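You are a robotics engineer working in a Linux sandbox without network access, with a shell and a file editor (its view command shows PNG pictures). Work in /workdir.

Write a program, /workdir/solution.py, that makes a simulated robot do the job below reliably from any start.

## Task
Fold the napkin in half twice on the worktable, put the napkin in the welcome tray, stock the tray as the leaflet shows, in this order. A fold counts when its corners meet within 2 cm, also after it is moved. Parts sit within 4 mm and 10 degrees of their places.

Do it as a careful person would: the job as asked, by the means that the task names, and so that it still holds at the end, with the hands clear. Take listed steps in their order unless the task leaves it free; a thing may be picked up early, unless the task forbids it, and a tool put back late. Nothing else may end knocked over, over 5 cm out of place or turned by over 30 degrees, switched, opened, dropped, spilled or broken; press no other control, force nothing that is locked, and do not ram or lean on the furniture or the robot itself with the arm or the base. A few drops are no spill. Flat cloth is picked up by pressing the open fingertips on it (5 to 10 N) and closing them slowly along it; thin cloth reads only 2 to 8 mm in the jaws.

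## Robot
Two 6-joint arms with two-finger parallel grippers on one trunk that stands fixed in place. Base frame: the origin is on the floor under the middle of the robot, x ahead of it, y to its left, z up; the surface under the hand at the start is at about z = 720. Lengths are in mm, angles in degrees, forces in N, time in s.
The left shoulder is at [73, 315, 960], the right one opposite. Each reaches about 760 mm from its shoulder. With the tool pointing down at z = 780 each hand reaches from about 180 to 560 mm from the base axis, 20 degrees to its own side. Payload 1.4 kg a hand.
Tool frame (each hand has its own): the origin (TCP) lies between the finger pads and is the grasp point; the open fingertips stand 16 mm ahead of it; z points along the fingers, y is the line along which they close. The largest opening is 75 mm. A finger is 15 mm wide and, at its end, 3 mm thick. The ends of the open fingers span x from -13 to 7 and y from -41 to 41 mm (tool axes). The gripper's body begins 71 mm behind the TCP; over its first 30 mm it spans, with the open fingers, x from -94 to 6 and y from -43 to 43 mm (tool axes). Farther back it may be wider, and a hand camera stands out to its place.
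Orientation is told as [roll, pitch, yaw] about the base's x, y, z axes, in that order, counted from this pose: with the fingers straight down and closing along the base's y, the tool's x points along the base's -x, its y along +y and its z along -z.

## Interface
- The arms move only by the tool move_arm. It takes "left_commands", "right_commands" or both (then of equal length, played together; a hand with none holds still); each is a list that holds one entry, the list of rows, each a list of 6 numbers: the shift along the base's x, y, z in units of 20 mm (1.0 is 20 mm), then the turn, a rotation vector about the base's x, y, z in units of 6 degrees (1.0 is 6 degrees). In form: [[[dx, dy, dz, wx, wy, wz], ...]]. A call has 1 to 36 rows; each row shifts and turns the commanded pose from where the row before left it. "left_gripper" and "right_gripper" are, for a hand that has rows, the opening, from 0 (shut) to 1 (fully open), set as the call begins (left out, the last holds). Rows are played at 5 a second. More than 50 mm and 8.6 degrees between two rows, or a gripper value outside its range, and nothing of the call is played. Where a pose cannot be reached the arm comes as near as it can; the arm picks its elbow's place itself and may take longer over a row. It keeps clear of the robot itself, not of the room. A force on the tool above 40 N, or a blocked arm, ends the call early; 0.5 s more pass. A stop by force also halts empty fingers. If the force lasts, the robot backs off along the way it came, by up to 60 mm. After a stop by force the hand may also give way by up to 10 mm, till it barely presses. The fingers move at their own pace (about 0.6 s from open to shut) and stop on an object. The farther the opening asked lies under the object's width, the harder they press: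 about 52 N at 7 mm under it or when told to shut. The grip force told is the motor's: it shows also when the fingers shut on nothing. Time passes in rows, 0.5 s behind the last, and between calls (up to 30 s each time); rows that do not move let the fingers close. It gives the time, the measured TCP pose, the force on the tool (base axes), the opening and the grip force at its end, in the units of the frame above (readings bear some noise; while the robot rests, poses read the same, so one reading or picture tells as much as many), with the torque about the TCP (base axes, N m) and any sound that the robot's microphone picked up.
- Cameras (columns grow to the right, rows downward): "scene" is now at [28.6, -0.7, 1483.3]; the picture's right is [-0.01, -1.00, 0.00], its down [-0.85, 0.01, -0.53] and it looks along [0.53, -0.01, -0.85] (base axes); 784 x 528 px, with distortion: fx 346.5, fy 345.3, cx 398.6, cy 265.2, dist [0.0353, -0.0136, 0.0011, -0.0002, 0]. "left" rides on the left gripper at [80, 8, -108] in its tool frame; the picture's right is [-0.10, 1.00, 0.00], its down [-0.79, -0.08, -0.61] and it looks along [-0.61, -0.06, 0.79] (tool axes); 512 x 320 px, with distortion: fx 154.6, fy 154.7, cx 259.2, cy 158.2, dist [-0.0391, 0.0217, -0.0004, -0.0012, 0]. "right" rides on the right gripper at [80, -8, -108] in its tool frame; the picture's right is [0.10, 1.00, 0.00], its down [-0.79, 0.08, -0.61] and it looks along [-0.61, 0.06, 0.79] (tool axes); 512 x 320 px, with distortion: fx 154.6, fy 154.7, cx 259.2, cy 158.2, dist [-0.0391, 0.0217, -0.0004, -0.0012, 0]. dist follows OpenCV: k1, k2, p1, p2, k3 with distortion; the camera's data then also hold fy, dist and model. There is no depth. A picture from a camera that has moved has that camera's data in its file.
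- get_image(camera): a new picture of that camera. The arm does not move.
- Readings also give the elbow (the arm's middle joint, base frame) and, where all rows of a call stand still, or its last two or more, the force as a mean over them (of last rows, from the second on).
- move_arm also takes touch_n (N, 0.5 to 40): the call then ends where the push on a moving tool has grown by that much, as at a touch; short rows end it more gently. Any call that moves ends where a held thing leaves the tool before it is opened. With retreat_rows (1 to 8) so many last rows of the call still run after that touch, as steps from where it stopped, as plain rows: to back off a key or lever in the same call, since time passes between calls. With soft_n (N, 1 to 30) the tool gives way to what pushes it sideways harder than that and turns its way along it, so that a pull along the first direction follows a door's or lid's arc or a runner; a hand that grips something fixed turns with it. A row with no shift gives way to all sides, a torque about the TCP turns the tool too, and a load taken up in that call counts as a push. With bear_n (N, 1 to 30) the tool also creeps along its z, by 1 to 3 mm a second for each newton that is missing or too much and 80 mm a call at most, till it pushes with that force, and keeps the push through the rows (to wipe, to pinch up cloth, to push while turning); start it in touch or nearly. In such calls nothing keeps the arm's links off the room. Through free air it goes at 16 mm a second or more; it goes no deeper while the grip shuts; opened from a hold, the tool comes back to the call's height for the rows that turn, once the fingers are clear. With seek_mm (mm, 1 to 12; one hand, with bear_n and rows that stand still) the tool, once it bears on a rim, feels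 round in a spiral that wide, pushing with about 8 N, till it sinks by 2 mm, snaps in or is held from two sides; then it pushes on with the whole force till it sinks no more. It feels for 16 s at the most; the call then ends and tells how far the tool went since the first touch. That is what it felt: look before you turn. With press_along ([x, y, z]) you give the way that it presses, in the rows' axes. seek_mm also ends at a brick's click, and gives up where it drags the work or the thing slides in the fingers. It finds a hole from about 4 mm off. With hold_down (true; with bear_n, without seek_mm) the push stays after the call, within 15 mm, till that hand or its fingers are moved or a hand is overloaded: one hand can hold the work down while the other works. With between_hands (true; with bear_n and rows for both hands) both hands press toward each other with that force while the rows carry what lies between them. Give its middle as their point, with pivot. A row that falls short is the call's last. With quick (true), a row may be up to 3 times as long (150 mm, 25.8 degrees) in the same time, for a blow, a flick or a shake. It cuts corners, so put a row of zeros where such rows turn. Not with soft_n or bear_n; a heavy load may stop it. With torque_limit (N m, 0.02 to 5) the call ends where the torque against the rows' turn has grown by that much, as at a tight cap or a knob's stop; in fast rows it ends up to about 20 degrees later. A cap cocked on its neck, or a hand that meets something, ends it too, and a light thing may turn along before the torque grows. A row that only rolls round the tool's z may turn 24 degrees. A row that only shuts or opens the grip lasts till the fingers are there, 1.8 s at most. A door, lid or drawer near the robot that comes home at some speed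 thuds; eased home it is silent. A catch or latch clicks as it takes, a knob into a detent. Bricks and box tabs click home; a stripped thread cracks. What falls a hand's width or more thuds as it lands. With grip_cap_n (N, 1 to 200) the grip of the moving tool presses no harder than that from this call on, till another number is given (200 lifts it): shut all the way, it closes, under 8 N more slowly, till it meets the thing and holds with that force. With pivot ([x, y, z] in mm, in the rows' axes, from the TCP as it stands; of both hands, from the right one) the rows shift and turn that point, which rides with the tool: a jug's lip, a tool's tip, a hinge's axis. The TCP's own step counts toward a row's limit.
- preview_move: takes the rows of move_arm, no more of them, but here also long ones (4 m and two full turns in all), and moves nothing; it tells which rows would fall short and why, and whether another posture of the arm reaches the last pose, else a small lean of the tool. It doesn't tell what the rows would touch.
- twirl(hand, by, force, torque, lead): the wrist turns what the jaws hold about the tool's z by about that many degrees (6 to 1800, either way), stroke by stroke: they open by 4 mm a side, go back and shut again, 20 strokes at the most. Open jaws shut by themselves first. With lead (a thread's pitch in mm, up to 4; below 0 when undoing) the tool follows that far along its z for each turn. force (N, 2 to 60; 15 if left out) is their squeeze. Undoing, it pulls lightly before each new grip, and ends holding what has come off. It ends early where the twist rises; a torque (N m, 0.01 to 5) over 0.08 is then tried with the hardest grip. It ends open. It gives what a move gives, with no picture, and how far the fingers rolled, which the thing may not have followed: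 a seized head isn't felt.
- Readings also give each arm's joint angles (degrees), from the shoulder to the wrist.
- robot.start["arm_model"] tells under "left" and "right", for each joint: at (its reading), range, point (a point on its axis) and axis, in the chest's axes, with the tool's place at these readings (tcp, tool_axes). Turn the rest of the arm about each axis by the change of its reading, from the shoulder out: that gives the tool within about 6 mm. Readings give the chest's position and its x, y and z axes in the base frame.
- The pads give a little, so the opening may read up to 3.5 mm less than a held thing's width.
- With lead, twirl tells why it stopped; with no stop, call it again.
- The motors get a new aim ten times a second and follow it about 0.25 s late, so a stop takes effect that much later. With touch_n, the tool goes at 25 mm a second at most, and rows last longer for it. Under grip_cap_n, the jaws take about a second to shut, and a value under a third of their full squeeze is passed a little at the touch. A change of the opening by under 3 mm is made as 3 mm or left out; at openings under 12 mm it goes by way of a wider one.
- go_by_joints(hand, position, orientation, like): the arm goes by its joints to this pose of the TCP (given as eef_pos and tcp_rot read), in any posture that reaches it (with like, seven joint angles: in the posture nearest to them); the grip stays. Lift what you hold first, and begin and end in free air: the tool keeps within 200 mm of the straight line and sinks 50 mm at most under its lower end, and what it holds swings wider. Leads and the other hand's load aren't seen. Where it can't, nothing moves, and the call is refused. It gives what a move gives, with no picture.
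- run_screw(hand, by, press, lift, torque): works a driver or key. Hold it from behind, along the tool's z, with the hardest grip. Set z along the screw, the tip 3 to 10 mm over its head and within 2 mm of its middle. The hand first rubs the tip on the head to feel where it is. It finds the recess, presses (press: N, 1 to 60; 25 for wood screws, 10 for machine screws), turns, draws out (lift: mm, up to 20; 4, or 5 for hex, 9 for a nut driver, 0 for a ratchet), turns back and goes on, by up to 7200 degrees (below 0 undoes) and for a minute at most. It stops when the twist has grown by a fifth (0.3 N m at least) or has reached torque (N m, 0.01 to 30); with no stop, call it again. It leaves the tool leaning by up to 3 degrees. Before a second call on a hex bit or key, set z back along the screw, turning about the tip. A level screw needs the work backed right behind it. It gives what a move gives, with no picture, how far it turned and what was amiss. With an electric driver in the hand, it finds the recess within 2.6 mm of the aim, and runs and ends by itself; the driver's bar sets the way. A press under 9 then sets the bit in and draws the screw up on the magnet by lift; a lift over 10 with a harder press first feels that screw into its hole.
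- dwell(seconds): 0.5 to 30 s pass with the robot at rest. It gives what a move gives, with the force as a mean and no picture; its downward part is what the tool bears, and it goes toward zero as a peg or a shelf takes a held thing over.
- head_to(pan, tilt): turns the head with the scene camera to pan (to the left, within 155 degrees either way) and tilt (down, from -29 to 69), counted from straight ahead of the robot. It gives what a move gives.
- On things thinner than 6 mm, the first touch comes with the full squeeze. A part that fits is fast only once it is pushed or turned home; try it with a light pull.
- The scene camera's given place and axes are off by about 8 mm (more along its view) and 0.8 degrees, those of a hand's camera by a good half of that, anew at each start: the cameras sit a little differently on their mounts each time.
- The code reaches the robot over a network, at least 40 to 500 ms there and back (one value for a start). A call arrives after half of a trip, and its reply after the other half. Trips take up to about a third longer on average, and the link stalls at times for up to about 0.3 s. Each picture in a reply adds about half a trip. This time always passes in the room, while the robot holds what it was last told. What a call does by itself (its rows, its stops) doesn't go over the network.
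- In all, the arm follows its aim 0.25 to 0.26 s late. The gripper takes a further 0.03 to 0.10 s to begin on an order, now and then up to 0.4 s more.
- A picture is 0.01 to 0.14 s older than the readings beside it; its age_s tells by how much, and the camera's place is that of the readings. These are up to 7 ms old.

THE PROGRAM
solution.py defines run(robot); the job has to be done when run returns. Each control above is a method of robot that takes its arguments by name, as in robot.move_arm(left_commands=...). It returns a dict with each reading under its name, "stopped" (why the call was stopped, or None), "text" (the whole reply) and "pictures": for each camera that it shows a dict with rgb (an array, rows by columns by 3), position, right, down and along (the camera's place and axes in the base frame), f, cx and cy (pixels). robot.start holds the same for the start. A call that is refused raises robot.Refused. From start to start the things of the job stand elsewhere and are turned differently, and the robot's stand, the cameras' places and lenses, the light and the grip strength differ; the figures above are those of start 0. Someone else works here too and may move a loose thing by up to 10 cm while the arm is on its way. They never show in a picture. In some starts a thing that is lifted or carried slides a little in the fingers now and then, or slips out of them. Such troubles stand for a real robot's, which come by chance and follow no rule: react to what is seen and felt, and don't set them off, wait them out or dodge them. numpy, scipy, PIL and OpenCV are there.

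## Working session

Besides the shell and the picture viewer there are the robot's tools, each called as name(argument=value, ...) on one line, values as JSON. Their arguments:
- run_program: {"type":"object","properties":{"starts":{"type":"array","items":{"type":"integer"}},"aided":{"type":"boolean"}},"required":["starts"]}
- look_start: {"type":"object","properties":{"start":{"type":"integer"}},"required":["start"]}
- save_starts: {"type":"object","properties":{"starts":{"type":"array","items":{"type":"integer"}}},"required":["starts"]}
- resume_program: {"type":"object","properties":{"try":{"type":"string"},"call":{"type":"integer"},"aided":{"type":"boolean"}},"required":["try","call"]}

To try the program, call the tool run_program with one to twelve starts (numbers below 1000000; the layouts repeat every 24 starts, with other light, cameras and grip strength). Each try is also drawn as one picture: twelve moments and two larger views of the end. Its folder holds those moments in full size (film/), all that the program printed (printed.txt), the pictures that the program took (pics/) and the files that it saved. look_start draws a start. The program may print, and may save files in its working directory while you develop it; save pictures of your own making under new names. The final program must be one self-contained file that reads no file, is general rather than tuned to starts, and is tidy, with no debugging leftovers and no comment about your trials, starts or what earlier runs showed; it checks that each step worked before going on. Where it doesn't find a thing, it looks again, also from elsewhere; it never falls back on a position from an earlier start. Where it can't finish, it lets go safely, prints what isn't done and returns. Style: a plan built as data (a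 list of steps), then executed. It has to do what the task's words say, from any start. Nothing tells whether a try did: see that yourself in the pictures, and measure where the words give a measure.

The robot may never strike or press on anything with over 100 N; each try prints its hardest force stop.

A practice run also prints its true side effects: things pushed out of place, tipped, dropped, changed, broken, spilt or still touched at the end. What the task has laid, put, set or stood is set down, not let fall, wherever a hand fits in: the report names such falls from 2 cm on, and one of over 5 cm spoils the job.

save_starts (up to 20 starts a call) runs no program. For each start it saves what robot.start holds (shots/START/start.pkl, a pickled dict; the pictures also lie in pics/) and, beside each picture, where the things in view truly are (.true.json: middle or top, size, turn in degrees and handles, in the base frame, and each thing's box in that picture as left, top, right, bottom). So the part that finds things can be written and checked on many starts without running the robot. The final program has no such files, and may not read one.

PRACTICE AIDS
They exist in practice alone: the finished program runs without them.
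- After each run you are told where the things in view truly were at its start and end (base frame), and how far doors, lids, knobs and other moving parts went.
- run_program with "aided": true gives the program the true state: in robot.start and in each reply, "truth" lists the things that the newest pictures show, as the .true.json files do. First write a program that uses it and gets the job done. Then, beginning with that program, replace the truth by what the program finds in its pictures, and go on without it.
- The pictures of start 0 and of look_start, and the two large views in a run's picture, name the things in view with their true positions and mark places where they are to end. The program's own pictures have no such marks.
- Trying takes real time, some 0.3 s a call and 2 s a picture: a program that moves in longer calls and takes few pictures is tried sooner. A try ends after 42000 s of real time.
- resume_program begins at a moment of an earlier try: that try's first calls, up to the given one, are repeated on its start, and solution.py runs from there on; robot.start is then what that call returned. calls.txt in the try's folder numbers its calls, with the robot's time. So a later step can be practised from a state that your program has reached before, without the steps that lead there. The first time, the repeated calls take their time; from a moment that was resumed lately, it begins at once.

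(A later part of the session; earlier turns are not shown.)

```bash
cd /workdir/dev; cat src/e_models.py
```

```text
# ---------------------------------------------------------------- finding rigid things in pictures

# Colours against the table's wood: the logarithms of red over green, of green over blue and of the light,
# then how much each of them varies.
COLOURS = {
    'wood': (0.00, 0.00, -0.10, 0.05, 0.06, 0.30), 'peg': (0.04, -0.04, -0.12, 0.05, 0.06, 0.24),
    'rack': (0.21, 0.17, -0.15, 0.05, 0.07, 0.25), 'felt': (-0.16, -0.28, -0.30, 0.04, 0.05, 0.18),
    'paper': (-0.19, -0.32, 0.25, 0.05, 0.05, 0.18), 'label': (-0.12, -0.21, 0.05, 0.06, 0.07, 0.22),
    'brown': (0.19, -0.06, -0.50, 0.08, 0.08, 0.18), 'crimson': (0.42, -0.15, -0.78, 0.20, 0.10, 0.24),
    'red': (0.88, -0.20, -0.58, 0.20, 0.10, 0.22), 'orange': (0.42, 0.58, -0.22, 0.11, 0.28, 0.20),
    'amber': (0.08, 0.55, -0.25, 0.09, 0.32, 0.22), 'yellow': (0.01, 0.92, 0.00, 0.05, 0.26, 0.18),
    'brass': (0.09, 0.48, -0.62, 0.10, 0.28, 0.22), 'green': (-0.55, 0.06, -0.82, 0.18, 0.12, 0.28),
    'pewter': (-0.13, -0.23, -0.48, 0.08, 0.11, 0.30), 'hollow': (-0.19, -0.32, -1.25, 0.06, 0.07, 0.38)}


def tints(rgb):
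    L = logs(rgb)
    return np.dstack([L[..., 0] - L[..., 1], L[..., 1] - L[..., 2], L[..., :2].mean(-1)])


class Votes:
    """How much each pixel of a view speaks for a colour rather than for the wood, or for what lies within `around` pixels."""

    def __init__(self, view, table, around=0, ignored=None, felt=False):
        points = table.points[::4, ::4][table.known[::4, ::4]]
        uv = view.project(points)
        wood = sample(tints(view.rgb), uv[view.shows(uv) & ((points - view.p) @ view.R[:, 2] > 20)])
        wood = np.median(wood[wood[:, 1] > 0.2], axis=0)
        self.view, self.tints, self.maps = view, tints(view.rgb) - wood, {}
        self.ground = 0.03 + 0.5 * self.density(*np.split(np.array(COLOURS['wood']), 2))
        if around:
            nearby = tints(cv2.medianBlur(view.rgb, 2 * int(around) + 1)) - wood
            self.ground += 0.5 * self.density(nearby - [0, 0, 0.1], np.array([0.04, 0.05, 0.22]))
        self.ground += 0.5 * felt * self.density(*np.split(np.array(COLOURS['felt']), 2))
        self.counts = np.ones(self.ground.shape, np.float32) if ignored is None else 1 - ignored.astype(np.float32)

    def density(self, mean, spread):
        gaps = (self.tints - mean) / spread
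        gaps[..., 0] *= np.where((gaps[..., 0] < 0) & (self.view.rgb[..., 0] > 245), 0.4, 1)
        return (1 + (gaps ** 2).sum(-1) / 5) ** -4 / (15 * spread.prod())

    def __getitem__(self, colour):
        if colour.startswith('not '):
            return -self[colour[4:]]
        if colour not in self.maps:
            ratio = self.density(*np.split(np.array(COLOURS[colour]), 2)) / self.ground
            self.maps[colour] = np.pad((self.counts * np.tanh(np.log(ratio) / 3))[1:-1, 1:-1].astype(np.float32), 1)
        return self.maps[colour]

    def borders(self):
        """For eight directions, how clearly the colour changes in that direction at each pixel."""
        image = blur(self.view.rgb, 0.8)
        slopes = [(g - 0.6 * g.mean(-1, keepdims=True)) / np.sqrt(image.mean(-1, keepdims=True) + 20) for g in np.gradient(image, axis=(1, 0))]
        sizes = np.array([np.linalg.norm(math.cos(a) * slopes[0] + math.sin(a) * slopes[1], axis=-1) for a in np.arange(8) * np.pi / 8])
        return (np.tanh(np.maximum(sizes - 0.7 * np.roll(sizes, 4, axis=0), 0) / 0.5) - 0.3).astype(np.float32) * self.counts

    def outlines(self, edges, places, R):
        """How well edges, turned by `R`, fit at each of some places."""
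        a, b = (self.view.project(places.mean(0) + points @ R.T) for points in (edges[:, 0], edges[:, 0] + edges[:, 1]))
        ways = np.round(np.arctan2(*(b - a).T[::-1]) * 8 / np.pi + 4).astype(int) % 8
        uv, long = self.view.project(places[:, None] + edges[:, 0] @ R.T), np.linalg.norm(b - a, axis=1)
        return sum(sample(self.borders[way], uv[:, ways == way]) @ long[ways == way] for way in set(ways)) / np.percentile(long, 90)

    def without(self, pixels):
        """The votes with these pixels, which are explained, counting against everything."""
        rest = copy.copy(self)
        rest.maps = {colour: np.where(np.pad(pixels[1:-1, 1:-1], 1), np.minimum(votes, -0.1), votes) for colour, votes in self.maps.items()}
        rest.borders = np.where(shrink(pixels, 1), -0.3, self.borders).astype(np.float32)
        return rest

    def scores(self, skin, places, R):
        """How well a skin, turned by `R`, fits at each of some places: the area that it explains less the area that it does not."""
        uv = self.view.project(places[:, None] + skin.points @ R.T)
        areas = np.maximum(skin.normals @ R.T @ unit(self.view.p - places.mean(0)), 0)
        return sum(sample(self[colour], uv[:, own]) @ areas[own] for colour in set(skin.colours) for own in [skin.colours == colour])

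    def peaks(self, colours, points, size, count):
        """The points of a level grid, a CELL apart, round which all the colours gather most."""
        uv = self.view.project(points)
        near = np.prod([ndimage.gaussian_filter(np.maximum(sample(self[colour], uv), 0) ** 2, size / CELL, mode='constant') + 0.01
                        for colour in colours], axis=0)
        tops = near == ndimage.maximum_filter(near, int(2 * size / CELL) + 1)
        return points[tops][np.argsort(-near[tops])[:count]]

    def search(self, model, posed, middle, reach, step, yaws, edge_width=0.0):
        """The best score and pose of a model within `reach` of `middle`. `posed(places, yaw)` gives its origins and its axes.

        Its edges count like strips `edge_width` wide.
        """
        def best(places, yaw, grain):
            origins, R = posed(places, yaw)
            eye = (self.view.p - origins.mean(0)) @ R
            scores = self.scores(model.skin(eye, grain), origins, R)
            if edge_width:
                scores += edge_width * grain * self.outlines(model.edges(eye, grain), origins, R)
            return scores.max(), places[scores.argmax()], yaw, (origins[scores.argmax()], R)

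        def grid(reach, step):
            return np.array([[x, y, 0] for x, y in itertools.product(np.arange(-reach, reach + 0.01, step), repeat=2)])

        tries = sorted((best(middle + grid(reach, step), yaw, step) for yaw in yaws), key=lambda t: -t[0])[:3]
        spin = abs(yaws[1] - yaws[0]) if len(yaws) > 1 else 0
        for shrunk in (2, 4):
            tries = [max((best(place + grid(2 * step / shrunk, step / shrunk), yaw + change, step * 0.6)
                          for change in {-spin / shrunk, 0, spin / shrunk}), key=lambda t: t[0]) for _, place, yaw, _ in tries]
        return max(((score, pose) for score, _, _, pose in tries), key=lambda t: t[0])


@dataclass
class Skin:
    """Samples of a surface: their points, their normals scaled by their areas, and their colours."""
    points: np.ndarray
    normals: np.ndarray
    colours: np.ndarray


def joined(skins):
    return Skin(*map(np.concatenate, zip(*(vars(skin).values() for skin in skins))))


def patch(outline, origin, a, b, colour, step):
    """A flat polygon whose outline is given along the axes `a` and `b`."""
    outline = np.array(outline, np.float32)
    low, high = outline.min(0), outline.max(0)
    counts = np.ceil((high - low) / step)
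    grid = [(i, j) for i, j in itertools.product(*(l + (np.arange(n) + 0.5) * (h - l) / n for l, h, n in zip(low, high, counts)))
            if cv2.pointPolygonTest(outline, (i, j), False) >= 0]
    area = cv2.contourArea(outline) / len(grid)
    return Skin(origin + np.array(grid) @ [a, b], np.tile(area * np.cross(a, b), (len(grid), 1)), np.full(len(grid), colour, object))


def rectangle(left, right, low, high):
    return [(left, low), (right, low), (right, high), (left, high)]


def circle(radius, step):
    """Unit vectors round the z axis, a step apart at this radius."""
    a = np.linspace(0, 2 * np.pi, max(int(2 * np.pi * radius / step), 3), endpoint=False)
    return np.c_[np.cos(a), np.sin(a), 0 * a]


def strokes(corners, step):
    """Points on a closed chain of straight lines, and the lines' directions there."""
    lines = [(a + t * (b - a), unit(b - a)) for a, b in zip(corners, np.roll(corners, -1, axis=0))
             for n in [int(np.ceil(norm(b - a) / step))] for t in (np.arange(n) + 0.5) / n]
    return np.array(lines)


@dataclass(eq=False)
class Kind:
    """A part's shape above the middle of its foot: a turned profile of (height, radius, colour up to there),
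    and perhaps a slab (outline in x and z, thickness, colour). Lying, its foot is at `rest` = (height, tilt)."""
    name: str
    profile: list
    rest: tuple
    slab: tuple = None

    @property
    def height(self):
        return max([self.profile[-1][0]] + [z for _, z in self.slab[0]] if self.slab else [self.profile[-1][0]])

    @property
    def colours(self):
        return {colour for _, _, colour in self.profile + [self.slab] * bool(self.slab)} - {'peg'}

    def radius(self, z):
        return np.interp(z, *np.array([(z, r) for z, r, _ in self.profile]).T, left=-1, right=-1)

    def contains(self, points):
        inside = np.hypot(points[..., 0], points[..., 1]) < self.radius(points[..., 2]) - 0.3
        if self.slab:
            mask = cv2.fillPoly(np.zeros((400, 400), np.uint8), [np.round((np.array(self.slab[0]) + [50, 0]) * 4).astype(np.int32)], 1)
            cells = np.clip(np.round((points[..., ::2] + [50, 0]) * 4), 0, 399).astype(int)
            inside |= shrink(mask, 2)[cells[..., 1], cells[..., 0]] & (np.abs(points[..., 1]) < self.slab[1] / 2 - 0.3)
        return inside

    def unhidden(self, points, eye):
        ways = (eye - points) / np.linalg.norm(eye - points, axis=-1, keepdims=True)
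        return ~self.contains(points + np.geomspace(1.5, 60, 14)[:, None, None] * ways).any(0)

    @functools.cache
    def whole_skin(self, step):
        pieces = []
        for (z0, r0, _), (z1, r1, colour) in itertools.pairwise(self.profile):
            long = math.hypot(z1 - z0, r1 - r0)
            n = max(round(long / step), 1)
            for t in (np.arange(n) + 0.5) / n:
                r = r0 + t * (r1 - r0)
                ways = circle(r, step)
                normals = ((z1 - z0) * ways - (r1 - r0) * Z) * 2 * np.pi * r / len(ways) / n
                pieces.append(Skin(r * ways + (z0 + t * (z1 - z0)) * Z, normals, np.full(len(ways), colour, object)))
        if self.slab:
            outline, thick, colour = self.slab
            pieces += [patch(outline, -side * thick / 2 * Y, side * X, Z, colour, step) for side in (-1, 1)]
            for a, b in itertools.pairwise(np.array(outline + outline[:1]) @ [X, Z]):
                pieces.append(patch(rectangle(-thick / 2, thick / 2, 0, norm(b - a)), a, Y, unit(b - a), colour, step))
        return joined(pieces)

    def skin(self, eye, step):
        """What is seen of it from a point."""
        whole = self.whole_skin(step)
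        seen = (((eye - whole.points) * whole.normals).sum(1) > 0) & self.unhidden(whole.points, eye)
        return Skin(whole.points[seen], whole.normals[seen], whole.colours[seen])

    def edges(self, eye, step=2.0):
        """Points on the rims, borders and outlines that are seen from a point, and their directions."""
        edges = []
        for (z0, r0, below), (z1, r1, above) in itertools.pairwise(self.profile):
            ways = circle(r0, step)
            if r0 > 0 and (below != above or z0 == z1 or z0 == 0):
                edges += zip(r0 * ways + z0 * Z, np.cross(Z, ways))
            cosine = (r0 + (r1 - r0) / (z1 - z0) * (eye[2] - z0)) / math.hypot(*eye[:2]) if z1 > z0 + 3 else 1
            for side in (-1, 1) if abs(cosine) < 1 else ():
                way = heading(bearing(eye) + side * np.degrees(np.arccos(cosine)))
                line = strokes(np.array([r0 * way + z0 * Z, r1 * way + z1 * Z]), step)
                edges += list(line[:len(line) // 2])
        for side in (-1, 1) if self.slab else ():
            edges += list(strokes(np.array(self.slab[0]) @ [X, Z] + side * self.slab[1] / 2 * Y, step))
        edges = np.array(edges)
        return edges[self.unhidden(edges[:, 0], eye)]


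def jar(name, jam, lid):
    return Kind(name, [(0, 0, jam), (0, 19.3, jam), (13.5, 20, jam), (31, 20, 'label'), (36, 20, jam), (48, 20, lid), (48, 0, lid)], (20, 90))


LOBE = [(0, 26), (14, 38), (18.5, 44), (19, 51), (15.5, 57.5), (9, 60), (3, 58), (0, 55.5)]
FLASK = Kind('flask', [(0, 0, 'brown'), (0, 19.5, 'brown'), (29, 20, 'brown'), (64.5, 20, 'label'), (78, 19.7, 'brown'), (94, 9.3, 'brown'),
                       (112, 9.3, 'brown'), (112, 10, 'red'), (122, 10, 'red'), (122, 0, 'red')], (20, 90))
CRANBERRY = jar('cranberry jar', 'crimson', 'red')
APRICOT = jar('apricot jar', 'orange', 'orange')
HONEY = jar('honey jar', 'amber', 'yellow')
CUP = Kind('cup', [(0, 0, 'pewter'), (0, 14.3, 'pewter'), (44, 17.9, 'pewter'), (44, 16.5, 'pewter'), (44, 0, 'hollow')], (14.5, 86))
BELL = Kind('bell', [(0, 0, 'brass'), (0, 15.7, 'brass'), (24, 15.6, 'brass'), (40, 9.3, 'brass'), (40, 0, 'brass')], (16, 90),
            (rectangle(-8.2, 8.2, 40, 55.7), 6.0, 'green'))
HEART = Kind('heart', [(0, 0, 'peg'), (0, 11, 'peg'), (22, 11, 'peg'), (22, 0, 'peg')], (14.5, 99),
             (LOBE + [(-x, z) for x, z in LOBE[-2:0:-1]], 9.0, 'red'))


def nudged(pose, step):
    return pose[0] + step[:3], turn(step[3:]) @ pose[1]


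def fit_edges(view, edges, pose, spread, axes=np.eye(3), reaches=(4, 3, 2.5, 2, 1.5, 1.5), hidden_by=None):
    """Moves a thing till its edges lie on those of a picture. `spread` is how far it may be from `pose`, in mm and
    degrees along and about `axes`. Returns the pose and the share of the edges that are found."""
    image, frame = blur(view.rgb, 0.6), np.kron(np.eye(2), axes)
    scale, step = np.r_[spread[:3], np.radians(spread[3:])], np.zeros(6)

    def pixels(step, points=edges[:, 0]):
        p, R = nudged(pose, frame @ (step * scale))
        return view.project(p + points @ R.T)

    for reach in reaches:
        uv = pixels(step)
        along = pixels(step, edges[:, 0] + edges[:, 1]) - uv
        long = np.linalg.norm(along, axis=1)
        across = along[:, ::-1] * [1, -1] / long[:, None]
        s = np.arange(-reach - 1, reach + 1.1, 0.25)
        colours = np.mean([sample(image, (uv + k * along / long[:, None])[:, None] + s[:, None] * across[:, None]) for k in (-1, 0, 1)], axis=0)
        slope = np.gradient(colours, 0.25, axis=1)
        slope = np.linalg.norm(slope - 0.6 * slope.mean(-1, keepdims=True), axis=-1)
        slope = ndimage.gaussian_filter1d(slope, 1.5, axis=1) / np.sqrt(colours.mean((1, 2)) + 20)[:, None]
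        peaks = (slope >= ndimage.maximum_filter1d(slope, 5, axis=1)) * (np.abs(s) <= reach)
        best = (peaks * np.sqrt(slope) * np.exp(-(s / reach) ** 2)).argmax(1).clip(1, len(s) - 2)
        a, b, c = (slope[np.arange(len(uv)), best + k] for k in (-1, 0, 1))
        gap = s[best] + 0.125 * np.clip((c - a) / np.maximum(2 * b - a - c, 1e-6), -1, 1)
        usable = view.shows(uv, 4) & (True if hidden_by is None else sample(hidden_by.astype(np.float32), uv) < 0.5)
        clear = np.clip(b / 0.4 - 0.25, 0, 1) * peaks.any(1) * usable
        J = np.array([((pixels(step + 0.01 * d) - uv) * across).sum(1) / 0.01 for d in np.eye(6)]).T
        change = np.zeros(6)
        for _ in range(4):
            w = clear * long / (1 + ((gap - J @ change) / (0.3 * reach)) ** 2)
            change = np.linalg.solve(J.T * w @ J + np.eye(6), J.T @ (w * gap) - step)
        step += change
    found = (clear * long * (np.abs(gap - J @ change) < 0.7)).sum() / max((long * usable).sum(), 1)
    return nudged(pose, frame @ (step * scale)), found
```

```bash
cd /workdir/dev; cat src/f_things.py src/k_hands.py
```

```text
# ---------------------------------------------------------------- the things on the table

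TRAY_HALF = np.array([114.0, 178.0])
RIM = 8.0
RIM_Z = 748.0
BED_Z = 726.0
BED_LONG = 214.0
RACK_Z = 738.0
RACK_START = RIM + BED_LONG - TRAY_HALF[1]
# The rack's pockets, row by row from its outer edge: x, y and radius in the tray's axes.
POCKETS = [(-81.7, 144.8, 21.1), (-27.3, 144.8, 21.1), (27.2, 144.8, 21.1), (81.7, 144.8, 21.1),
           (-81.2, 77.4, 16.1), (-26.7, 77.4, 17.1), (28.7, 77.4, 12.1), (81.2, 77.4, 16.1)]
BOARD_HALF = np.array([85.0, 150.0])
BOARD_Z = 729.0
EDGE_WIDTH = 6.0
LEAFLET_SIZE = (420.0, 297.0)
LEAFLET_UP = np.array([0.0, 0.5, 0.866])


@dataclass
class Flat:
    """A thing that stands flat on the table, with its middle and its turn."""
    centre: np.ndarray
    yaw: float

    @property
    def axes(self):
        return turn(np.radians(self.yaw) * Z)

    @property
    def pose(self):
        return flat(self.centre), self.axes

    def at(self, x, y, z):
        return at_height(self.centre + self.axes @ [x, y, 0], z)

    def box(self, left, right, low, high, top):
        return Solid(self.at((left + right) / 2, (low + high) / 2, (TABLE_Z + top) / 2), self.axes,
                     np.array([right - left, high - low, top - TABLE_Z]) / 2)

    @classmethod
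    def find(cls, votes, table, yaws):
        """The thing where it fits a head picture best, and how well its edges fit."""
        def posed(places, yaw):
            R = turn(np.radians(yaw) * Z)
            return places * [1, 1, 0] - R @ flat(cls.KEY), R

        middle = votes.peaks([cls.COLOUR], table.points + (cls.KEY[2] - TABLE_Z) * Z, 0.8 * cls.REACH, 1)[0]
        _, pose = votes.search(cls, posed, middle, cls.REACH, 12, yaws)
        pose, found = fit_edges(votes.view, cls.edges((votes.view.p - pose[0]) @ pose[1]), pose, np.array([5, 5, 0.1, 0.01, 0.01, 2]),
                                reaches=(3, 2, 1.5, 1.5))
        return cls(pose[0], bearing(pose[1][:, 0])), found


class Tray(Flat):
    """The welcome tray. In its own axes x runs along the rack's rows and y points to the rack."""
    COLOUR, KEY, REACH = 'rack', np.array([0, (RACK_START + TRAY_HALF[1]) / 2, RACK_Z]), 60
    RACK = rectangle(-TRAY_HALF[0], TRAY_HALF[0], RACK_START, TRAY_HALF[1])

    @classmethod
    @functools.cache
    def whole_skin(cls, step):
        skin = patch(cls.RACK, RACK_Z * Z, X, Y, 'rack', step / 2)
        for x, y, r in POCKETS:
            skin.normals[np.hypot(*(skin.points[:, :2] - [x, y]).T) < r - 3] *= 0
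            skin.colours[np.hypot(*(skin.points[:, :2] - [x, y]).T) < r - 3] = 'wood'
        return skin

    @classmethod
    def skin(cls, eye, step):
        return cls.whole_skin(step)

    @classmethod
    def edges(cls, eye, step=3.0):
        """The rack's outline and the rims of its pockets as seen from a point: where a wall shows, its foot instead."""
        lines = strokes(np.array(cls.RACK) @ [X, Y] + RACK_Z * Z, 2 * step)
        lines = np.concatenate([lines, np.cross(lines[:, 1], Z)[:, None]], axis=1)
        ways = np.vstack([circle(r, step) for _, _, r in POCKETS])
        middles = np.array([(x, y, RACK_Z, r) for x, y, r in POCKETS for _ in circle(r, step)])
        rims = np.stack([middles[:, :3] + middles[:, 3:] * ways, np.cross(Z, ways), -ways], axis=1)
        edges = np.vstack([lines, rims])
        return edges[((eye - edges[:, 0]) * edges[:, 2]).sum(1) < 0.1 * np.linalg.norm(eye - edges[:, 0], axis=1), :2]

    @property
    def bed(self):
        return self.at(0, RACK_START - BED_LONG / 2, BED_Z)

    def pocket(self, index):
        return self.at(*POCKETS[index][:2], BED_Z)

    def solids(self):
        w, h = TRAY_HALF
        return [self.box(-w, RIM - w, -h, RACK_START, RIM_Z), self.box(w - RIM, w, -h, RACK_START, RIM_Z),
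                self.box(-w, w, -h, RIM - h, RIM_Z), self.box(-w, w, RACK_START, h, RACK_Z)]


class Board(Flat):
    """The pantry board on which the parts wait."""
    COLOUR, KEY, REACH = 'felt', BOARD_Z * Z, 84
    FELT = rectangle(*np.outer(BOARD_HALF - 6, (-1, 1)).ravel())

    @classmethod
    @functools.cache
    def whole_skin(cls, step):
        return patch(cls.FELT, BOARD_Z * Z, X, Y, 'felt', step)

    @classmethod
    def skin(cls, eye, step):
        return cls.whole_skin(step)

    @classmethod
    def edges(cls, eye):
        return strokes(np.array(cls.FELT) @ [X, Y] + BOARD_Z * Z, 6)

    def floor(self, points):
        """The height on which things stand at these points."""
        return np.where((np.abs(((points - self.centre) @ self.axes)[..., :2]) < BOARD_HALF + 8).all(-1), BOARD_Z, TABLE_Z)

    def solids(self):
        return [self.box(*np.outer(BOARD_HALF, (-1, 1)).ravel(), BOARD_Z)]


class Leaflet(Flat):
    """The leaflet, which leans back from its lower edge."""
    COLOUR, KEY, REACH = 'paper', (TABLE_Z + 4) * Z + LEAFLET_SIZE[1] / 2 * LEAFLET_UP, 156
    SHEET = rectangle(*np.outer(LEAFLET_SIZE, (-0.5, 0.5)).ravel())

    @classmethod
    @functools.cache
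    def whole_skin(cls, step):
        w, h = np.array(LEAFLET_SIZE) / 2
        strips = [(-w, w, -h, 40 - h, 'paper'), (-w, 40 - w, 40 - h, h, 'paper'), (w - 40, w, 40 - h, h, 'paper'), (-w, w, -h - 40, -h, 'not paper'),
                  (-w - 40, -w, -h, h, 'not paper'), (w, w + 40, -h, h, 'not paper')]
        return joined(patch(rectangle(*box), cls.KEY, X, LEAFLET_UP, colour, step) for *box, colour in strips)

    @classmethod
    def skin(cls, eye, step):
        return cls.whole_skin(step)

    @classmethod
    def edges(cls, eye):
        return strokes(np.array(cls.SHEET) @ [X, LEAFLET_UP] + cls.KEY, 10)

    def solids(self):
        back = np.cross(LEAFLET_UP, X)
        return [Solid(self.at(*(self.KEY + 20 * back)), self.axes @ np.array([X, LEAFLET_UP, -back]).T, np.r_[LEAFLET_SIZE, 40] / 2)]


@dataclass(eq=False)
class Part:
    """A part with the pose of its foot."""
    kind: Kind
    pose: tuple
    fit: float = 1.0
    score: float = 0.0

    @property
    def middle(self):
        return self.pose[0] + self.pose[1][:, 2] * self.kind.height / 2

    @property
    def lying(self):
        return self.pose[1][2, 2] < 0.7

    def seen_from(self, view):
        return (view.p - self.pose[0]) @ self.pose[1]

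    def pixels(self, view):
        points = self.pose[0] + self.kind.whole_skin(3.0).points @ self.pose[1].T
        return cv2.fillConvexPoly(np.zeros(view.rgb.shape[:2], np.uint8), cv2.convexHull(np.round(view.project(points)).astype(np.int32)), 1) > 0

    def fitted(self, view, spread, **options):
        pose, fit = fit_edges(view, self.kind.edges(self.seen_from(view)), self.pose, spread, **options)
        return replace(self, pose=pose, fit=fit)

    def scored(self, votes):
        eye, placed = self.seen_from(votes.view), (self.pose[0][None], self.pose[1])
        score = votes.scores(self.kind.skin(eye, 3.0), *placed) + 3.0 * EDGE_WIDTH * votes.outlines(self.kind.edges(eye, 3.0), *placed)
        return replace(self, score=score[0] * self.fit)


def resting(kind, lying, floor):
    """For a search: the poses of a part that stands or lies with its middle over given places."""
    def posed(places, yaw):
        R = turn(np.radians(yaw) * Z) @ turn(np.radians(lying * kind.rest[1]) * X)
        return places * [1, 1, 0] - flat(R[:, 2]) * kind.height / 2 + (floor(places) + lying * kind.rest[0])[:, None] * Z, R
    return posed


def sightings(votes, kind, middle, floor, reach, step):
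    """A part near a point, once standing and once lying."""
    view, found = votes.view, []
    for lying, yaws in ((False, range(0, 180, 30) if kind.slab else [0]), (True, range(0, 360, 20))):
        start = flat(view.on_plane(view.project(middle), floor(middle) + (kind.rest[0] if lying else kind.height / 2)))
        part = Part(kind, votes.search(kind, resting(kind, lying, floor), start, reach, step, yaws, EDGE_WIDTH)[1])
        found.append(part.fitted(view, np.array([2, 2, 0.1, 0.1, 0.1, 3]), reaches=(1.5, 1.5)).scored(votes))
    return found


def close_sighting(votes, kind, middle, floor, hand):
    """A part near a point in a hand's picture, in which the pixels `hand` are hidden."""
    view, found = votes.view, []
    for part in sightings(votes, kind, middle, floor, 20, 4):
        middle, (_, R) = part.middle, part.pose
        tries = [part.pose]
        if part.lying:
            spins = [turn(np.radians(a) * Z) for a in (-20, 20, 160, 180, 200)]
            tries += [resting(kind, True, floor)(middle[None], bearing((spin @ R)[:, 0])) for spin in spins]
        for p, R in tries:
            guess = Part(kind, (p.ravel(), R))
            for spread in ([4, 4, 0.5, 1, 1, 10], [2, 2, 2, 4, 4, 4]):
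                guess = guess.fitted(view, np.array(spread), reaches=(4, 3, 2, 1.5), hidden_by=hand)
                found.append(guess.scored(votes))
    return max(found, key=lambda part: part.score * part.fit ** 2 * (1 - 0.5 * part.pose[1][2, 2] * math.hypot(*part.pose[1][2, :2])))


def silhouette(view, solids):
    """The pixels that solids cover."""
    mask = np.zeros(view.rgb.shape[:2], np.uint8)
    for solid in solids:
        cv2.fillConvexPoly(mask, cv2.convexHull(np.round(view.project(solid.corners())).astype(np.int32)), 1)
    return mask > 0


def find_parts(votes, table, floor, kinds):
    """The best sighting for each of the kinds in a head picture, so that no two claim the same spot."""
    points = table.points[:300, 20:-10] + [-20, 0, 26]
    choices = [part for kind in set(kinds) for peak in votes.peaks(kind.colours, points, 6 + kind.height / 6, 3 + 3 * kinds.count(kind))
               for part in sightings(votes, kind, peak, floor, 6 * (2 + kind.height // 40), 6)]
    found, wanted = [], list(kinds)
    while wanted:
        choices = [part for part in choices if part.kind in wanted]
        if not choices:
            break
        best = max(choices, key=lambda part: part.score)
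        found.append(best)
        wanted.remove(best.kind)
        votes = votes.without(best.pixels(votes.view))
        choices = [part.scored(votes) if norm(part.middle - best.middle) < 130 else part for part in choices]
    return found
# ---------------------------------------------------------------- moving about

# The point of the shut fingers that touches the table.
NIB = np.array([5.0, 0.0, 13.0])
TRAVEL_Z = 880.0
ARM_GAP = 24.0


def nib_of(pose):
    return pose[0] + pose[1] @ NIB


def by_nib(point, R):
    return point - R @ NIB, R


class Worker:
    """The robot at its table: pictures, and ways through the room."""

    def __init__(self, robot):
        self.body = Body(robot)
        self.left, self.right = self.arms = self.body.arms
        self.head = self.table = self.covered = None

    def solids(self):
        return furniture(self.table) + self.things() if self.table else []

    def other(self, arm):
        return self.right if arm is self.left else self.left

    def room(self, arm, q, opening):
        """How far an arm is from the things around it, and all of it but the fingers from the table."""
        middles, radii = arm.shape(q, opening)
        return min(clearance((middles, radii), self.solids()), (middles[:, 2] - radii)[2 * len(FINGER):].min() - TABLE_Z)

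    def leaned(self, arm, point, R, margin=7.0, least=-30, room=-1e3, opening=30.0):
        """The pose with the nib at a point, leaned outward from `R` as little as reach and room allow."""
        axis = np.cross(unit(flat(point) - arm.chain.base), Z)
        for lean in sorted(range(least, 90, 5), key=abs):
            pose = by_nib(point, turn(np.radians(lean) * axis) @ R)
            q = arm.joints(pose, margin=margin)
            if q is not None and (room < 0 or self.room(arm, q, opening) > room):
                return pose
        raise Trouble(f'the {arm.name} hand cannot reach {point.round()}')

    @staticmethod
    def gap(poses, opening):
        """How far hands at these poses are from each other."""
        shapes = [arm.shape(arm.joints(pose, margin=1), opening) for arm, pose in poses.items()]
        return gap_between(*shapes) if len(shapes) > 1 else np.inf

    def raised(self, arm, pose, by):
        try:
            return self.leaned(arm, nib_of(pose) + by * Z, pose[1], 5.0, room=10.0)
        except Trouble:
            return self.leaned(arm, nib_of(pose) + by * Z, pose[1], 3.0)

    def tracks_apart(self, tracks):
        """Whether the arms keep clear of each other when they follow these tracks together."""
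        shapes = []
        for arm in self.arms:
            track = tracks.get(arm, np.array([arm.q, arm.q]))
            marks = arm.effort(track, 40)
            shapes.append([arm.shape(q, arm.opening) for q in resampled(track, marks, np.linspace(0, marks[-1], 16))])
        gaps = [gap_between(*two) for two in zip(*shapes)]
        return min(gaps) > min(ARM_GAP + 12, gaps[0], gaps[-1]) - 4

    def way_over(self, arm, goal, aside):
        """A joint track to a pose, over everything that stands on the table, that comes in from `aside` mm to the arm's side."""
        ends = [arm.pose, goal] + [self.leaned(arm, nib_of(goal) + aside * arm.side * Y, goal[1], 3.0)] * (aside > 0)
        for extra in (0, 40, 80, 130, 180):
            start, end, *beside = [self.raised(arm, pose, max(TRAVEL_Z + extra - nib_of(pose)[2], 0)) for pose in ends]
            over = arm.along_joints(*[arm.joints(pose, margin=1) for pose in (start, *beside, end)])
            if min(clearance(arm.shape(q, FULL_OPENING), self.solids()) for q in over[min(2, len(over) - 1)::2]) > 12:
                break
        down = [arm.joints(blend(end, goal, t), margin=1) for t in (0.5, 1)]
        return arm.along_joints(*over[1:], *[q for q in down if q is not None])

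    def part_hands(self):
        """Moves the hands apart, one at a time, where they block each other."""
        for arm, attempt in itertools.product(self.arms, range(3)):
            other, moves = self.other(arm), []
            for way in map(unit, itertools.product((-1, 0, 1), (0, arm.side), (0, 1))):
                pose = shifted(arm.pose, 35 * way)
                q = arm.joints(pose)
                if q is not None and way.any() and clearance(arm.shape(q, arm.opening), self.solids()) > 3:
                    moves.append((gap_between(arm.shape(q, arm.opening), other.shape(other.q, other.opening)), q))
            for _, q in sorted(moves, key=lambda move: -move[0])[:5]:
                if not self.body.play({arm: arm.along_joints(q)}, pace=15):
                    break

    def travel(self, goals, grips=None):
        try:
            self.go_over(goals, grips)
        except Trouble:
            self.part_hands()
            self.go_over(goals, grips)

    def go_over(self, goals, grips):
        """Takes hands to poses by their joints."""
        low = [arm for arm in goals if nib_of(arm.pose)[2] < TRAVEL_Z - 15]
        if low:
            self.body.move({arm: [self.raised(arm, arm.pose, TRAVEL_Z - nib_of(arm.pose)[2])] for arm in low}, rest=0)
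        for aside in (0, 80, 160):
            tracks = {arm: self.way_over(arm, goal, aside) for arm, goal in goals.items()}
            if self.tracks_apart(tracks):
                return self.body.follow(tracks, pace=40, grips=grips)
            for a, b in itertools.permutations(goals, 2):
                if self.tracks_apart({a: tracks[a]}) and self.tracks_apart({a: tracks[a][[-1, -1]], b: tracks[b]}):
                    for arm in (a, b):
                        self.body.follow({arm: tracks[arm]}, pace=40, grips=grips and {arm: grips[arm]})
                    return None
        self.body.move({arm: [self.leaned(arm, nib_of(arm.pose) + 120 * arm.side * Y, arm.pose[1], 3.0)] for arm in goals})
        self.body.follow({arm: self.way_over(arm, goal, 160) for arm, goal in goals.items()}, pace=40, grips=grips)

    def park(self, *arms):
        """Takes hands out of the head's view of the table."""
        goals = {arm: (np.array([150, arm.side * 555, 1000.0]), tool(arm.side * 70, 10)) for arm in arms or self.arms}
        goals = {arm: goal for arm, goal in goals.items() if norm(goal[0] - arm.pose[0]) > 40}
        if goals:
            self.travel(goals)

    def overview(self):
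        return self.body.picture('scene').placed(self.head.p, self.head.R)

    def look(self, arm):
        return self.body.look(arm, self.table, self.covered)
```

```bash
cd /workdir/dev; cat src/b_table.py; cat hs.py mock.py
```

```text
# ---------------------------------------------------------------- the table as a map

TABLE_Z = 720.0
TABLE_SIZE = np.array([800.0, 1230.0])
TABLE_THICK = 25.0
# Where the near, right, left and far edge show, counted from the table's middle.
TABLE_EDGES = (-403.0, -624.5, 620.0, 409.5)
CELL = 2.0


def find_edge(view, middle, out, half, search):
    """Pixels on the straight edge near `middle` at which wood ends towards `out`."""
    along = np.cross(out, Z)
    s, t = np.arange(-search, search + 1.0), np.linspace(-half, half, 90)
    columns = np.arange(len(t))
    uv = view.project(middle + s[:, None, None] * out + t[None, :, None] * along)
    light = blur(logs(view.rgb)[..., :2].mean(-1), 0.6)
    drop = -np.gradient(blur(sample(light, uv), 0.8), axis=0) * view.shows(uv)
    yellow = blur(sample(view.rgb[..., 1].astype(np.float32) - view.rgb[..., 2], uv), 2)
    merit = np.clip(drop, 0, 0.06) * np.clip(np.roll(yellow, 12, axis=0) / 45, 0, 1) ** 2
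    lines = np.concatenate([np.clip(np.arange(len(s))[:, None] + np.round(slope * t).astype(int), 0, len(s) - 1)
                            for slope in np.linspace(-0.06, 0.06, 49)])
    rows = np.clip(lines[merit[lines, columns].sum(1).argmax()] + np.arange(-4, 5)[:, None], 0, len(s) - 1)
    w = np.maximum(drop[rows, columns], 0) ** 3
    good = w.max(0) > 0.012 ** 3
    if good.sum() < 5:
        raise Trouble('an edge of the table is not seen')
    at = (w * s[rows]).sum(0)[good] / w.sum(0)[good]
    return view.project(middle + at[:, None] * out + t[good, None] * along)


def level_on_table(view):
    """The head's view, corrected so that the table has its true shape, and the table's middle."""
    deep, wide = TABLE_SIZE
    under = TABLE_Z - TABLE_THICK
    near = find_edge(view, np.array([280, 0, under]), -X, 480, 120)
    x = np.median(view.on_plane(near, under)[:, 0])
    right = find_edge(view, np.array([x + deep / 2, -wide / 2 - 20, TABLE_Z]), -Y, deep / 2 - 20, 220)
    y = np.median(view.on_plane(right, TABLE_Z)[:, 1])
    left = find_edge(view, np.array([x + deep / 2, y + wide, TABLE_Z]), Y, deep / 2 - 20, 50)
    far = find_edge(view, np.array([x + deep, y + 220, TABLE_Z]), X, 180, 50)
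    edges = list(zip((near, right, left, far), (under, TABLE_Z, TABLE_Z, TABLE_Z), (0, 1, 1, 0), TABLE_EDGES, (1.0, 1.0, 1.0, 3.0)))

    def gaps(a):
        v = view.moved(a[:3], np.radians(a[3:6]))
        spin = turn(np.radians(a[8]) * Z)
        return [(((v.on_plane(uv, z) - flat(a[6:8])) @ spin)[:, k] - at) / spread for uv, z, k, at, spread in edges]

    a = np.r_[np.zeros(6), x + deep / 2, y + wide / 2, 0]
    for loss in ('soft_l1', 'cauchy'):
        a = least_squares(lambda a: np.concatenate(gaps(a) + [a[:3] / 8, a[3:6] / 0.7, a[8:] / 0.3]),
                          a, loss=loss, f_scale=1.5).x
    if min((np.abs(g) < 1.5).sum() for g in gaps(a)[:3]) < 45 or abs(a[2]) > 45 or norm(a[3:6]) > 3.5:
        raise Trouble("the table's edges do not fit together")
    return view.moved(a[:3], np.radians(a[3:6])), a[6:8]


def bare_wood(rgb, seen):
    """Where a picture from above shows wood, knots included."""
    L = logs(rgb)
    red, yellow, light = blur(L[..., 0] - L[..., 1], 0.8), blur(L[..., 1] - L[..., 2], 0.8), L[..., 1]
    warm = seen & (yellow > 0.2) & (red > -0.05) & (light > 4.0)
    if warm.sum() < 50:
        return warm
    red0, yellow0 = np.median(red[warm]), np.median(yellow[warm])
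    wood = seen & (np.abs(red - red0) < 0.16) & (np.abs(yellow - yellow0) < 0.2) & (light > 3.8)
    _, labels, stats, _ = cv2.connectedComponentsWithStats((~wood).astype(np.uint8))
    for i in np.flatnonzero(stats[:, 4] < 330):
        left, top, w, h = stats[i, :4]
        box = np.s_[top:top + h, left:left + w]
        spot = labels[box] == i
        r = red[box][spot]
        if i and r.mean() > red0 and r.max() < red0 + 0.6 and yellow[box][spot].min() > 0.1 and seen[box][spot].all():
            wood[box] |= spot
    return shrink(wood, 2)


def grain(light, mask, fine, coarse):
    """The wood's pattern, free of shadows and exposure."""
    m = mask.astype(np.float32)

    def mean(a, sigma):
        return blur(a * m, sigma) / (blur(m, sigma) + 1e-4)

    band = (mean(light, fine) - mean(light, coarse)) * m
    return band / np.sqrt(mean(band * band, 3 * coarse) + 0.012 ** 2)


def brightness(rgb):
    return logs(rgb)[..., 1:].mean(-1)


class TableMap:
    """The table top from straight above."""

    def __init__(self, middle):
        self.low, self.high = middle - TABLE_SIZE / 2, middle + TABLE_SIZE / 2
        x, y = np.meshgrid(*[np.arange(a, b - 1e-6, CELL) for a, b in zip(self.low, self.high)], indexing='ij')
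        self.points = np.stack([x, y, np.full(x.shape, TABLE_Z)], -1)
        self.light = np.zeros(x.shape, np.float32)
        self.known = np.zeros(x.shape, bool)

    def add(self, view, covered):
        """Takes in the bare wood of a head picture where the map has none yet."""
        uv = view.project(self.points)
        rgb = sample(view.rgb.astype(np.float32), uv)
        bare = bare_wood(rgb, view.shows(uv)) & ~covered
        bare[:3] = bare[-3:] = bare[:, :3] = bare[:, -3:] = False
        light, both = brightness(rgb), bare & self.known
        light += blur((self.light - light) * both, 12) / (blur(both, 12) + 1e-4)
        self.light = np.where(self.known, self.light, light)
        self.known |= bare

    def locate(self, view, covered, search):
        """A hand's view moved to where it fits the map, how well it fits and the spread of its pose."""
        reach = min(2.3 * (view.p[2] - TABLE_Z), 420)
        (i, j), n = ((view.p[:2] - self.low) / CELL).astype(int), int(reach / CELL)
        box = np.s_[max(i - n, 0):max(i + n, 0), max(j - n, 0):max(j + n, 0)]
        P, light = self.points[box], self.light[box]
        if min(light.shape) < 20:
            return view, 0.0, None
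        usable = self.known[box] & ~covered[box] & (np.linalg.norm(P[..., :2] - view.p[:2], axis=-1) < reach)
        rgb = view.rgb.astype(np.float32)
        coloured = shrink(np.ptp(cv2.blur(rgb, (3, 3)), axis=-1) > 22, 2).astype(np.float32)

        def from_above(v, image, k=1):
            uv = v.project(P[::k, ::k])
            return sample(image, uv), v.shows(uv) & ((P[::k, ::k] - v.p) @ v.R[:, 2] > 20) & (sample(coloured, uv) > 0.9)

        if search:
            pad, soft, tries = 8, blur(brightness(rgb), 0.8), []
            target = np.pad(grain(cv2.blur(light, (2, 2))[::2, ::2], usable[::2, ::2], 0.8, 4), pad)
            back = -134 * view.R[:, 2]
            for spin in np.radians(list(itertools.product(np.arange(-6, 7, 2), repeat=3))):
                v = view.moved(turn(spin) @ back - back, spin)
                pattern = np.clip(grain(*from_above(v, soft, 2), 0.8, 4), -2, 2)
                _, top, _, at = cv2.minMaxLoc(cv2.matchTemplate(target, pattern, cv2.TM_CCORR))
                tries.append((top, v.moved((flat(at[::-1]) - flat([pad, pad])) * 2 * CELL)))
            view = max(tries, key=lambda t: t[0])[1]
        for fine, coarse, rounds in ((2.5, 10, 5), (1.2, 5, 8)):
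            image, seen = from_above(view, rgb)
            wood = bare_wood(image, seen) & usable
            use = shrink(wood, 1)
            if use.sum() < 400:
                return view, 0.0, None
            a = grain(light, wood, fine, coarse)
            for _ in range(rounds):
                b = grain(brightness(from_above(view, rgb)[0]), wood, fine, coarse)
                gx, gy = (g[use] for g in np.gradient((a + b) / 2, CELL))
                d = (P - view.p)[use]
                n = np.c_[gx, gy, -(gx * d[:, 0] + gy * d[:, 1]) / d[:, 2]]
                J, e = np.c_[n, np.cross(d, n)], (b - a)[use]
                w = 1 / (1 + (blur((b - a) ** 2, 4)[use] / 0.4) ** 2) / (1 + e * e)
                H = (J * w[:, None]).T @ J + np.diag([0.3, 0.3, 0.3, 3e3, 3e3, 3e3])
                step = np.linalg.solve(H, J.T @ (w * e))
                view = view.moved(step[:3], step[3:])
                if norm(step[:3]) < 0.1:
                    break
        fit = (a * b)[use].mean() / np.sqrt((a * a)[use].mean() * (b * b)[use].mean())
        return view, float(fit), 20 * np.linalg.inv(H)
"""dev harness: logging wrappers round the built module"""
import sys,pickle,time,os,traceback
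sys.path.insert(0,'/workdir/dev')
import sol
from sol import *
np.set_printoptions(precision=1,suppress=True,linewidth=200)
_F=None; STATE=dict(n=0,t=0,truth=None,t0=time.time(),pics=[])
def log(*a):
    global _F
    if _F is None: _F=open('log.txt','w')
    _F.write(f"[{STATE['n']} {STATE['t']:.0f}s {time.time()-STATE['t0']:.0f}r] "+' '.join(str(x) for x in a)+'\n');_F.flush()
_call=Body.call
def call(self,control,**k):
    r=_call(self,control,**k); STATE['n']+=1; self.last=r if 'left_eef_pos' in r else getattr(self,'last',None); STATE['t']=r.get('time_s',STATE['t'])
    if r.get('truth') is not None: STATE['truth']=r['truth']
    if control!='preview_move':
      for l in r['text'].split('\n'):
        if any(w in l for w in('reach','sound','touch','left the','slip','heard')): log('   !',l[:160])
    if r['stopped']: log('   stopped',r['stopped'])
    return r
Body.call=call
def truth(name):
    T=[t for t in STATE['truth'] or [] if t['name']==name and 'centre' in t]
    return T[0] if T else None
def ypl(R):
    a=Rotation.from_matrix(R@DOWN.T).as_euler('xyz',degrees=True); return np.array([a[2],-a[1],a[0]])
def keep(view,tag,**k):
    STATE['pics'].append(dict(n=STATE['n'],view=view,tag=tag,truth=STATE['truth'],**k))
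_look=Body.look
def look(self,arm,*a,**k):
    v=_look(self,arm,*a,**k); fit,w,g,sp=self.last_fit
    log(f'  look {arm.name} fit {fit:.2f} innov',w.p-g.p,np.degrees(turn_of(w.R@g.R.T)),'resid',w.p-v.p,'at',arm.pose[0],ypl(arm.pose[1]),'mount',arm.mount,f'{arm.tip_match:.2f}')
    keep(v,arm.name,pose=arm.pose,read=arm.read,opening=arm.opening,fit=fit,raw=w)
    return v
Body.look=look
def dump(): pickle.dump(STATE['pics'],open('pics.pkl','wb'))
def guarded(f):
    def run(robot):
        if 'arm_model' not in robot.start:
            pass
        try: f(robot)
        except Exception: log(traceback.format_exc()); print('EXC',traceback.format_exc()[-300:])
        finally: dump()
    return run

def setup(robot):
    """aided dev start: park, level, map in the true frame"""
    b=Body(robot)
    b.play({a:a.along_joints(a.joints(park(a))) for a in b.arms}); b.call('head_to',pan=0,tilt=58)
    head,mid=level_on_table(b.picture('scene'))
    off=flat(mid-[t for t in STATE['truth'] if t['name']=='worktable'][0]['top'][:2]); log('map off',off)
    head=head.moved(-off); M=TableMap(mid-off[:2])
    t=truth('welcome tray'); d=(M.points-t['centre'])@turn(np.radians(t['yaw'])*Z)
    cov=(abs(d[...,0])<140)&(abs(d[...,1])<200); M.add(head,cov)
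    return b,head,M,cov
def park(a): return np.array([150,a.side*555,1000.]),tool(a.side*70,10)
def startno(): return int(os.getcwd().split('start')[-1])

def tsolids():
    if STATE.get('sid') is not STATE['all']: STATE['sid']=STATE['all']; STATE['sol']=_tsolids()
    return STATE['sol']
def _tsolids():
    out=[]
    for t in STATE['all']:
        if 'centre' in t and 'size' in t and t['name']!='napkin':
            R=turn(np.radians(t['yaw'])*Z); h=np.array(t['size'])/2; c=np.array(t['centre'])
            if t.get('tilt',0)>45: h=np.array([h[2],h[2],h[0]]) if 'flask' not in t['name'] else np.array([45,45,20])
            if t['name']=='welcome tray': out+=Tray(c,t['yaw']).solids(); continue
            if 'leaflet' in t['name']: out.append(Solid(c+[50,0,0],R,h-[0,50,0])); continue
            out.append(Solid(c,R,h))
    return out
def aided(cls,robot):
    class W(cls):
        def things(s): return tsolids()
    globals()['W']=W; W.__qualname__='W'; W.__module__='hs'
    w=W(robot); w.park(); w.body.call('head_to',pan=0,tilt=58)
    head,mid=level_on_table(w.body.picture('scene')); STATE['all']=STATE['truth']
    off=flat(mid-[t for t in STATE['truth'] if t['name']=='worktable'][0]['top'][:2]); log('map off',off)
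    w.head=head.moved(-off); w.table=M=TableMap(mid-off[:2])
    t=truth('welcome tray'); d=(M.points-t['centre'])@turn(np.radians(t['yaw'])*Z)
    w.covered=(abs(d[...,0])<122)&(abs(d[...,1])<186); M.add(w.head,w.covered)
    w.N=N=np.array(truth('napkin')['centre'])
    for d,z,yaw in [((-90,135),900,25),((-40,135),890,-10),((-100,125),800,-20)]:
        w.travel({a:w.leaned(a,at_height(N+[d[0],a.side*d[1],0],z),tool(-a.side*yaw)) for a in w.arms})
        for a in w.arms: w.look(a)
    return w
def save(w,name):
    r=w.body.robot; w.body.robot=w.body.last=None; pickle.dump((w.__dict__,STATE['all']),open(name+'.pkl','wb')); w.body.robot=r; log('SAVED',name,'after call',STATE['n'])
def resumed(cls,robot,path):
    class W(cls):
        def things(s): return tsolids()
    w=W.__new__(W); w.__dict__,STATE['all']=pickle.load(open(path,'rb')); w.body.robot=robot; return w
def nap(tag=''):
    t=truth('napkin')
    if t: log('NAP',tag,t['top_z'],t['lies_open'],np.array(t['own_corners']).astype(int).tolist())
    return t
if hasattr(sol,'Worker'):
    _ov=Worker.overview
    def ov(s):
        v=_ov(s); keep(v,'scene'); nap(); return v
    Worker.overview=ov
    _gr=Body.grip
    def gr(s,o,*a,**k):
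        r=_gr(s,o,*a,**k); log('  grip',*[f'{x.name} {x.opening} {x.squeeze}N nib {nib_of(x.pose)} {ypl(x.pose[1])} F {x.force}' for x in o]); return r
    Body.grip=gr
def variant():
    L=open('/workdir/dev/variants.txt').read().strip().split('\n'); open('/workdir/dev/variants.txt','w').write('\n'.join(L[1:])); log('VARIANT',L[0]); return eval(L[0])
def OC(): return np.array(truth('napkin')['own_corners'],float)
def gaps():
    oc=OC(); return [round(norm(oc[i]-oc[j])) for i,j in ((0,1),(2,3),(1,2),(3,0),(0,2),(1,3))]
def hooks(w):
    def hook(tag,pinches=None):
        if tag=='plan':
            STATE['pics'][-1]['poses']=[p.pose for p in pinches.values()]; log('PLAN',[(p.point.round(),round(p.yaw),p.lean) for p in pinches.values()]); return
        log('  ',tag,*[f'{a.name[0]} open {a.opening} nib {nib_of(a.pose)}' for a in w.arms])
        if tag in('hang','over','down'): w.overview(); STATE['pics'][-1]['tag']=tag
        if tag in ('hang',):
            for a in w.arms:
                if a.opening<74 or nib_of(a.pose)[2]<740: keep(w.body.picture(a.name),'h'+tag)
    sol.HOOK=hook
def see(w,tag):
    c=w.see_cloth(); STATE['pics'][-1]['cloth']=c; log('SEE',tag,'area',round(c.area/NAPKIN**2,2),'sides',c.sides().round(),'true',truth('napkin')['lies_open'],gaps(),OC()[:,2]-720); return c
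def ccw():
    oc=OC(); oc[:,2]=720; return oc[np.argsort([bearing(p-oc.mean(0)) for p in oc])]

def ttray():
    t=[t for t in STATE['all'] if t['name']=='welcome tray' and 'centre' in t][0]; return Tray(np.array(t['centre']),t['yaw'])
def old_resumed(cls,robot,path,start):
    w=resumed(cls,robot,path); s=pickle.load(open(f'/workdir/shots/{start}/start.pkl','rb'))
    for a in w.arms:
        a.chain=Chain(s['arm_model'][a.name],np.array(s['chest position'])); a.weights=None
    w.body.call('dwell',seconds=.5); return w
"""offline kinematic stand-in for the robot"""
import sys,json,pickle; sys.path.insert(0,'/workdir/dev')
import sol
from sol import *
import hs
import traceback
NAMES=['finger']*2*len(FINGER)+['body']*9+['neck','m1','m2','wrist','rod','rod','cam']+['fore']*7+['mot']*2
class Mock:
    class Refused(Exception): pass
    def __init__(s,n):
        s.start=pickle.load(open(f'/workdir/shots/{n%24}/start.pkl','rb')); s.arms={k:Arm(k,s.start) for k in('left','right')}
        s.cmd={k:a.read for k,a in s.arms.items()}; s.qc={k:a.q.copy() for k,a in s.arms.items()}; s.open={k:75. for k in s.arms}
        s.t=0; s.solids=lambda:[]; s.held=1.5; s.reset()
    def reset(s): s.gap=s.room=1e3; s.j3=1e3; s.short=0
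    def reply(s,text=''):
        r=dict(stopped=None,text=text,time_s=s.t)
        for k,a in s.arms.items():
            p,R=a.chain.pose(a.q); y=hs.ypl(R); q=np.zeros(7); q[JOINTS]=np.degrees(a.q)
            r.update({k+'_eef_pos':p,k+'_tcp_rot':[y[2],-y[1],y[0]],k+'_joint angles':q,k+'_opening':s.open[k],k+'_finger_force':20,k+'_contact_force':[0,0,0]})
        return r
    def head_to(s,**k): return s.reply()
    def dwell(s,**k): return s.reply()
    def move_arm(s,**k):
        c0=dict(s.cmd); text=''; n=max(len(k.get(a+'_commands',[[]])[0]) for a in s.arms); assert 1<=n<=36; s.t+=n/5+.8
        for h in s.arms:
            if h+'_gripper' in k: s.open[h]=k[h+'_gripper']*75 or s.held
        for i in range(n):
            for h,a in s.arms.items():
                if h+'_commands' not in k: continue
                r=np.array(k[h+'_commands'][0][i]); assert norm(r[:3])<=(7.5 if k.get("quick") else 2.5) and norm(r[3:])<=8.6/6,r
                c=s.cmd[h]=s.cmd[h][0]+20*r[:3],turn(np.radians(6*r[3:]))@s.cmd[h][1]; q=a.chain.solve(c,0)
                if q is None: text='out of reach'; s.short+=1; s.short==1 and print('SHORT',h,i,n,np.degrees(s.qc[h]).round(),c[0].round(),hs.ypl(c[1]).round(),'belief err',s.w and [(x.chain.pose(x.q+x.lag)[0]-c0[h][0]).round() for x in s.w.arms if x.name==h],[f.name for f in traceback.extract_stack() if 'sol.py' in f.filename][-6:-2]); s.cmd[h]=a.chain.pose(s.qc[h]); continue
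                s.qc[h]=q; a.q=np.clip(a.q,q-SLACK,q+SLACK); s.j3=min(s.j3,np.degrees(q[2]))
            S=[a.shape(a.q,s.open[h]) for h,a in s.arms.items()]; g=gap_between(*S); s.near(S)
            if g<s.gap: s.gap=g; a,b=S; D=np.linalg.norm(a[0][:,None]-b[0][None],axis=-1)-a[1][:,None]-b[1][None]; i_,j_=np.unravel_index(D.argmin(),D.shape); s.gapwhy=[NAMES[i_],NAMES[j_],a[0][i_].round()]+[f'{f.name}:{f.lineno}' for f in traceback.extract_stack()][-8:-4]
        return s.reply(text)
    def near(s,S):
        for (c,r),h in zip(S,s.arms):
            for j,x in enumerate(s.solids()):
                d=x.distance(c+max(0,718-c[:,2].min())*Z)-r
                if d.min()<s.room:
                    s.room=d.min(); s.why=f"({h} {NAMES[d.argmin()]} vs {j}@{x.centre.round()} nib {nib_of(s.arms[h].chain.pose(s.arms[h].q)).round()} in {[f.name for f in traceback.extract_stack() if 'sol.py' in f.filename][-7:-3]})"
    def report(s):
        r=f'gap {s.gap:.0f} {s.gapwhy if s.gap<32 else ""} room {s.room:.0f} {s.why if s.room<4 else ""} j3 {s.j3:.0f} short {s.short} t {s.t:.0f}'; s.reset(); return r
def true_things(n):
    T=json.load(open(f'/workdir/shots/{n%24}/pics/000_scene.true.json')); return T if isinstance(T,list) else T['things']
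def worker(cls,n,all_=None):
    hs.log=lambda *a:None
    m=Mock(n); hs.STATE['all']=T=all_ or true_things(n)
    class W(cls):
        def things(s): return hs.tsolids()
        def look(s,arm): pass
    w=W(m); w.table=TableMap(np.array([t for t in T if t['name']=='worktable'][0]['top'][:2])); m.solids=w.solids; m.w=w
    w.covered=np.zeros_like(w.table.known); return w,m
```

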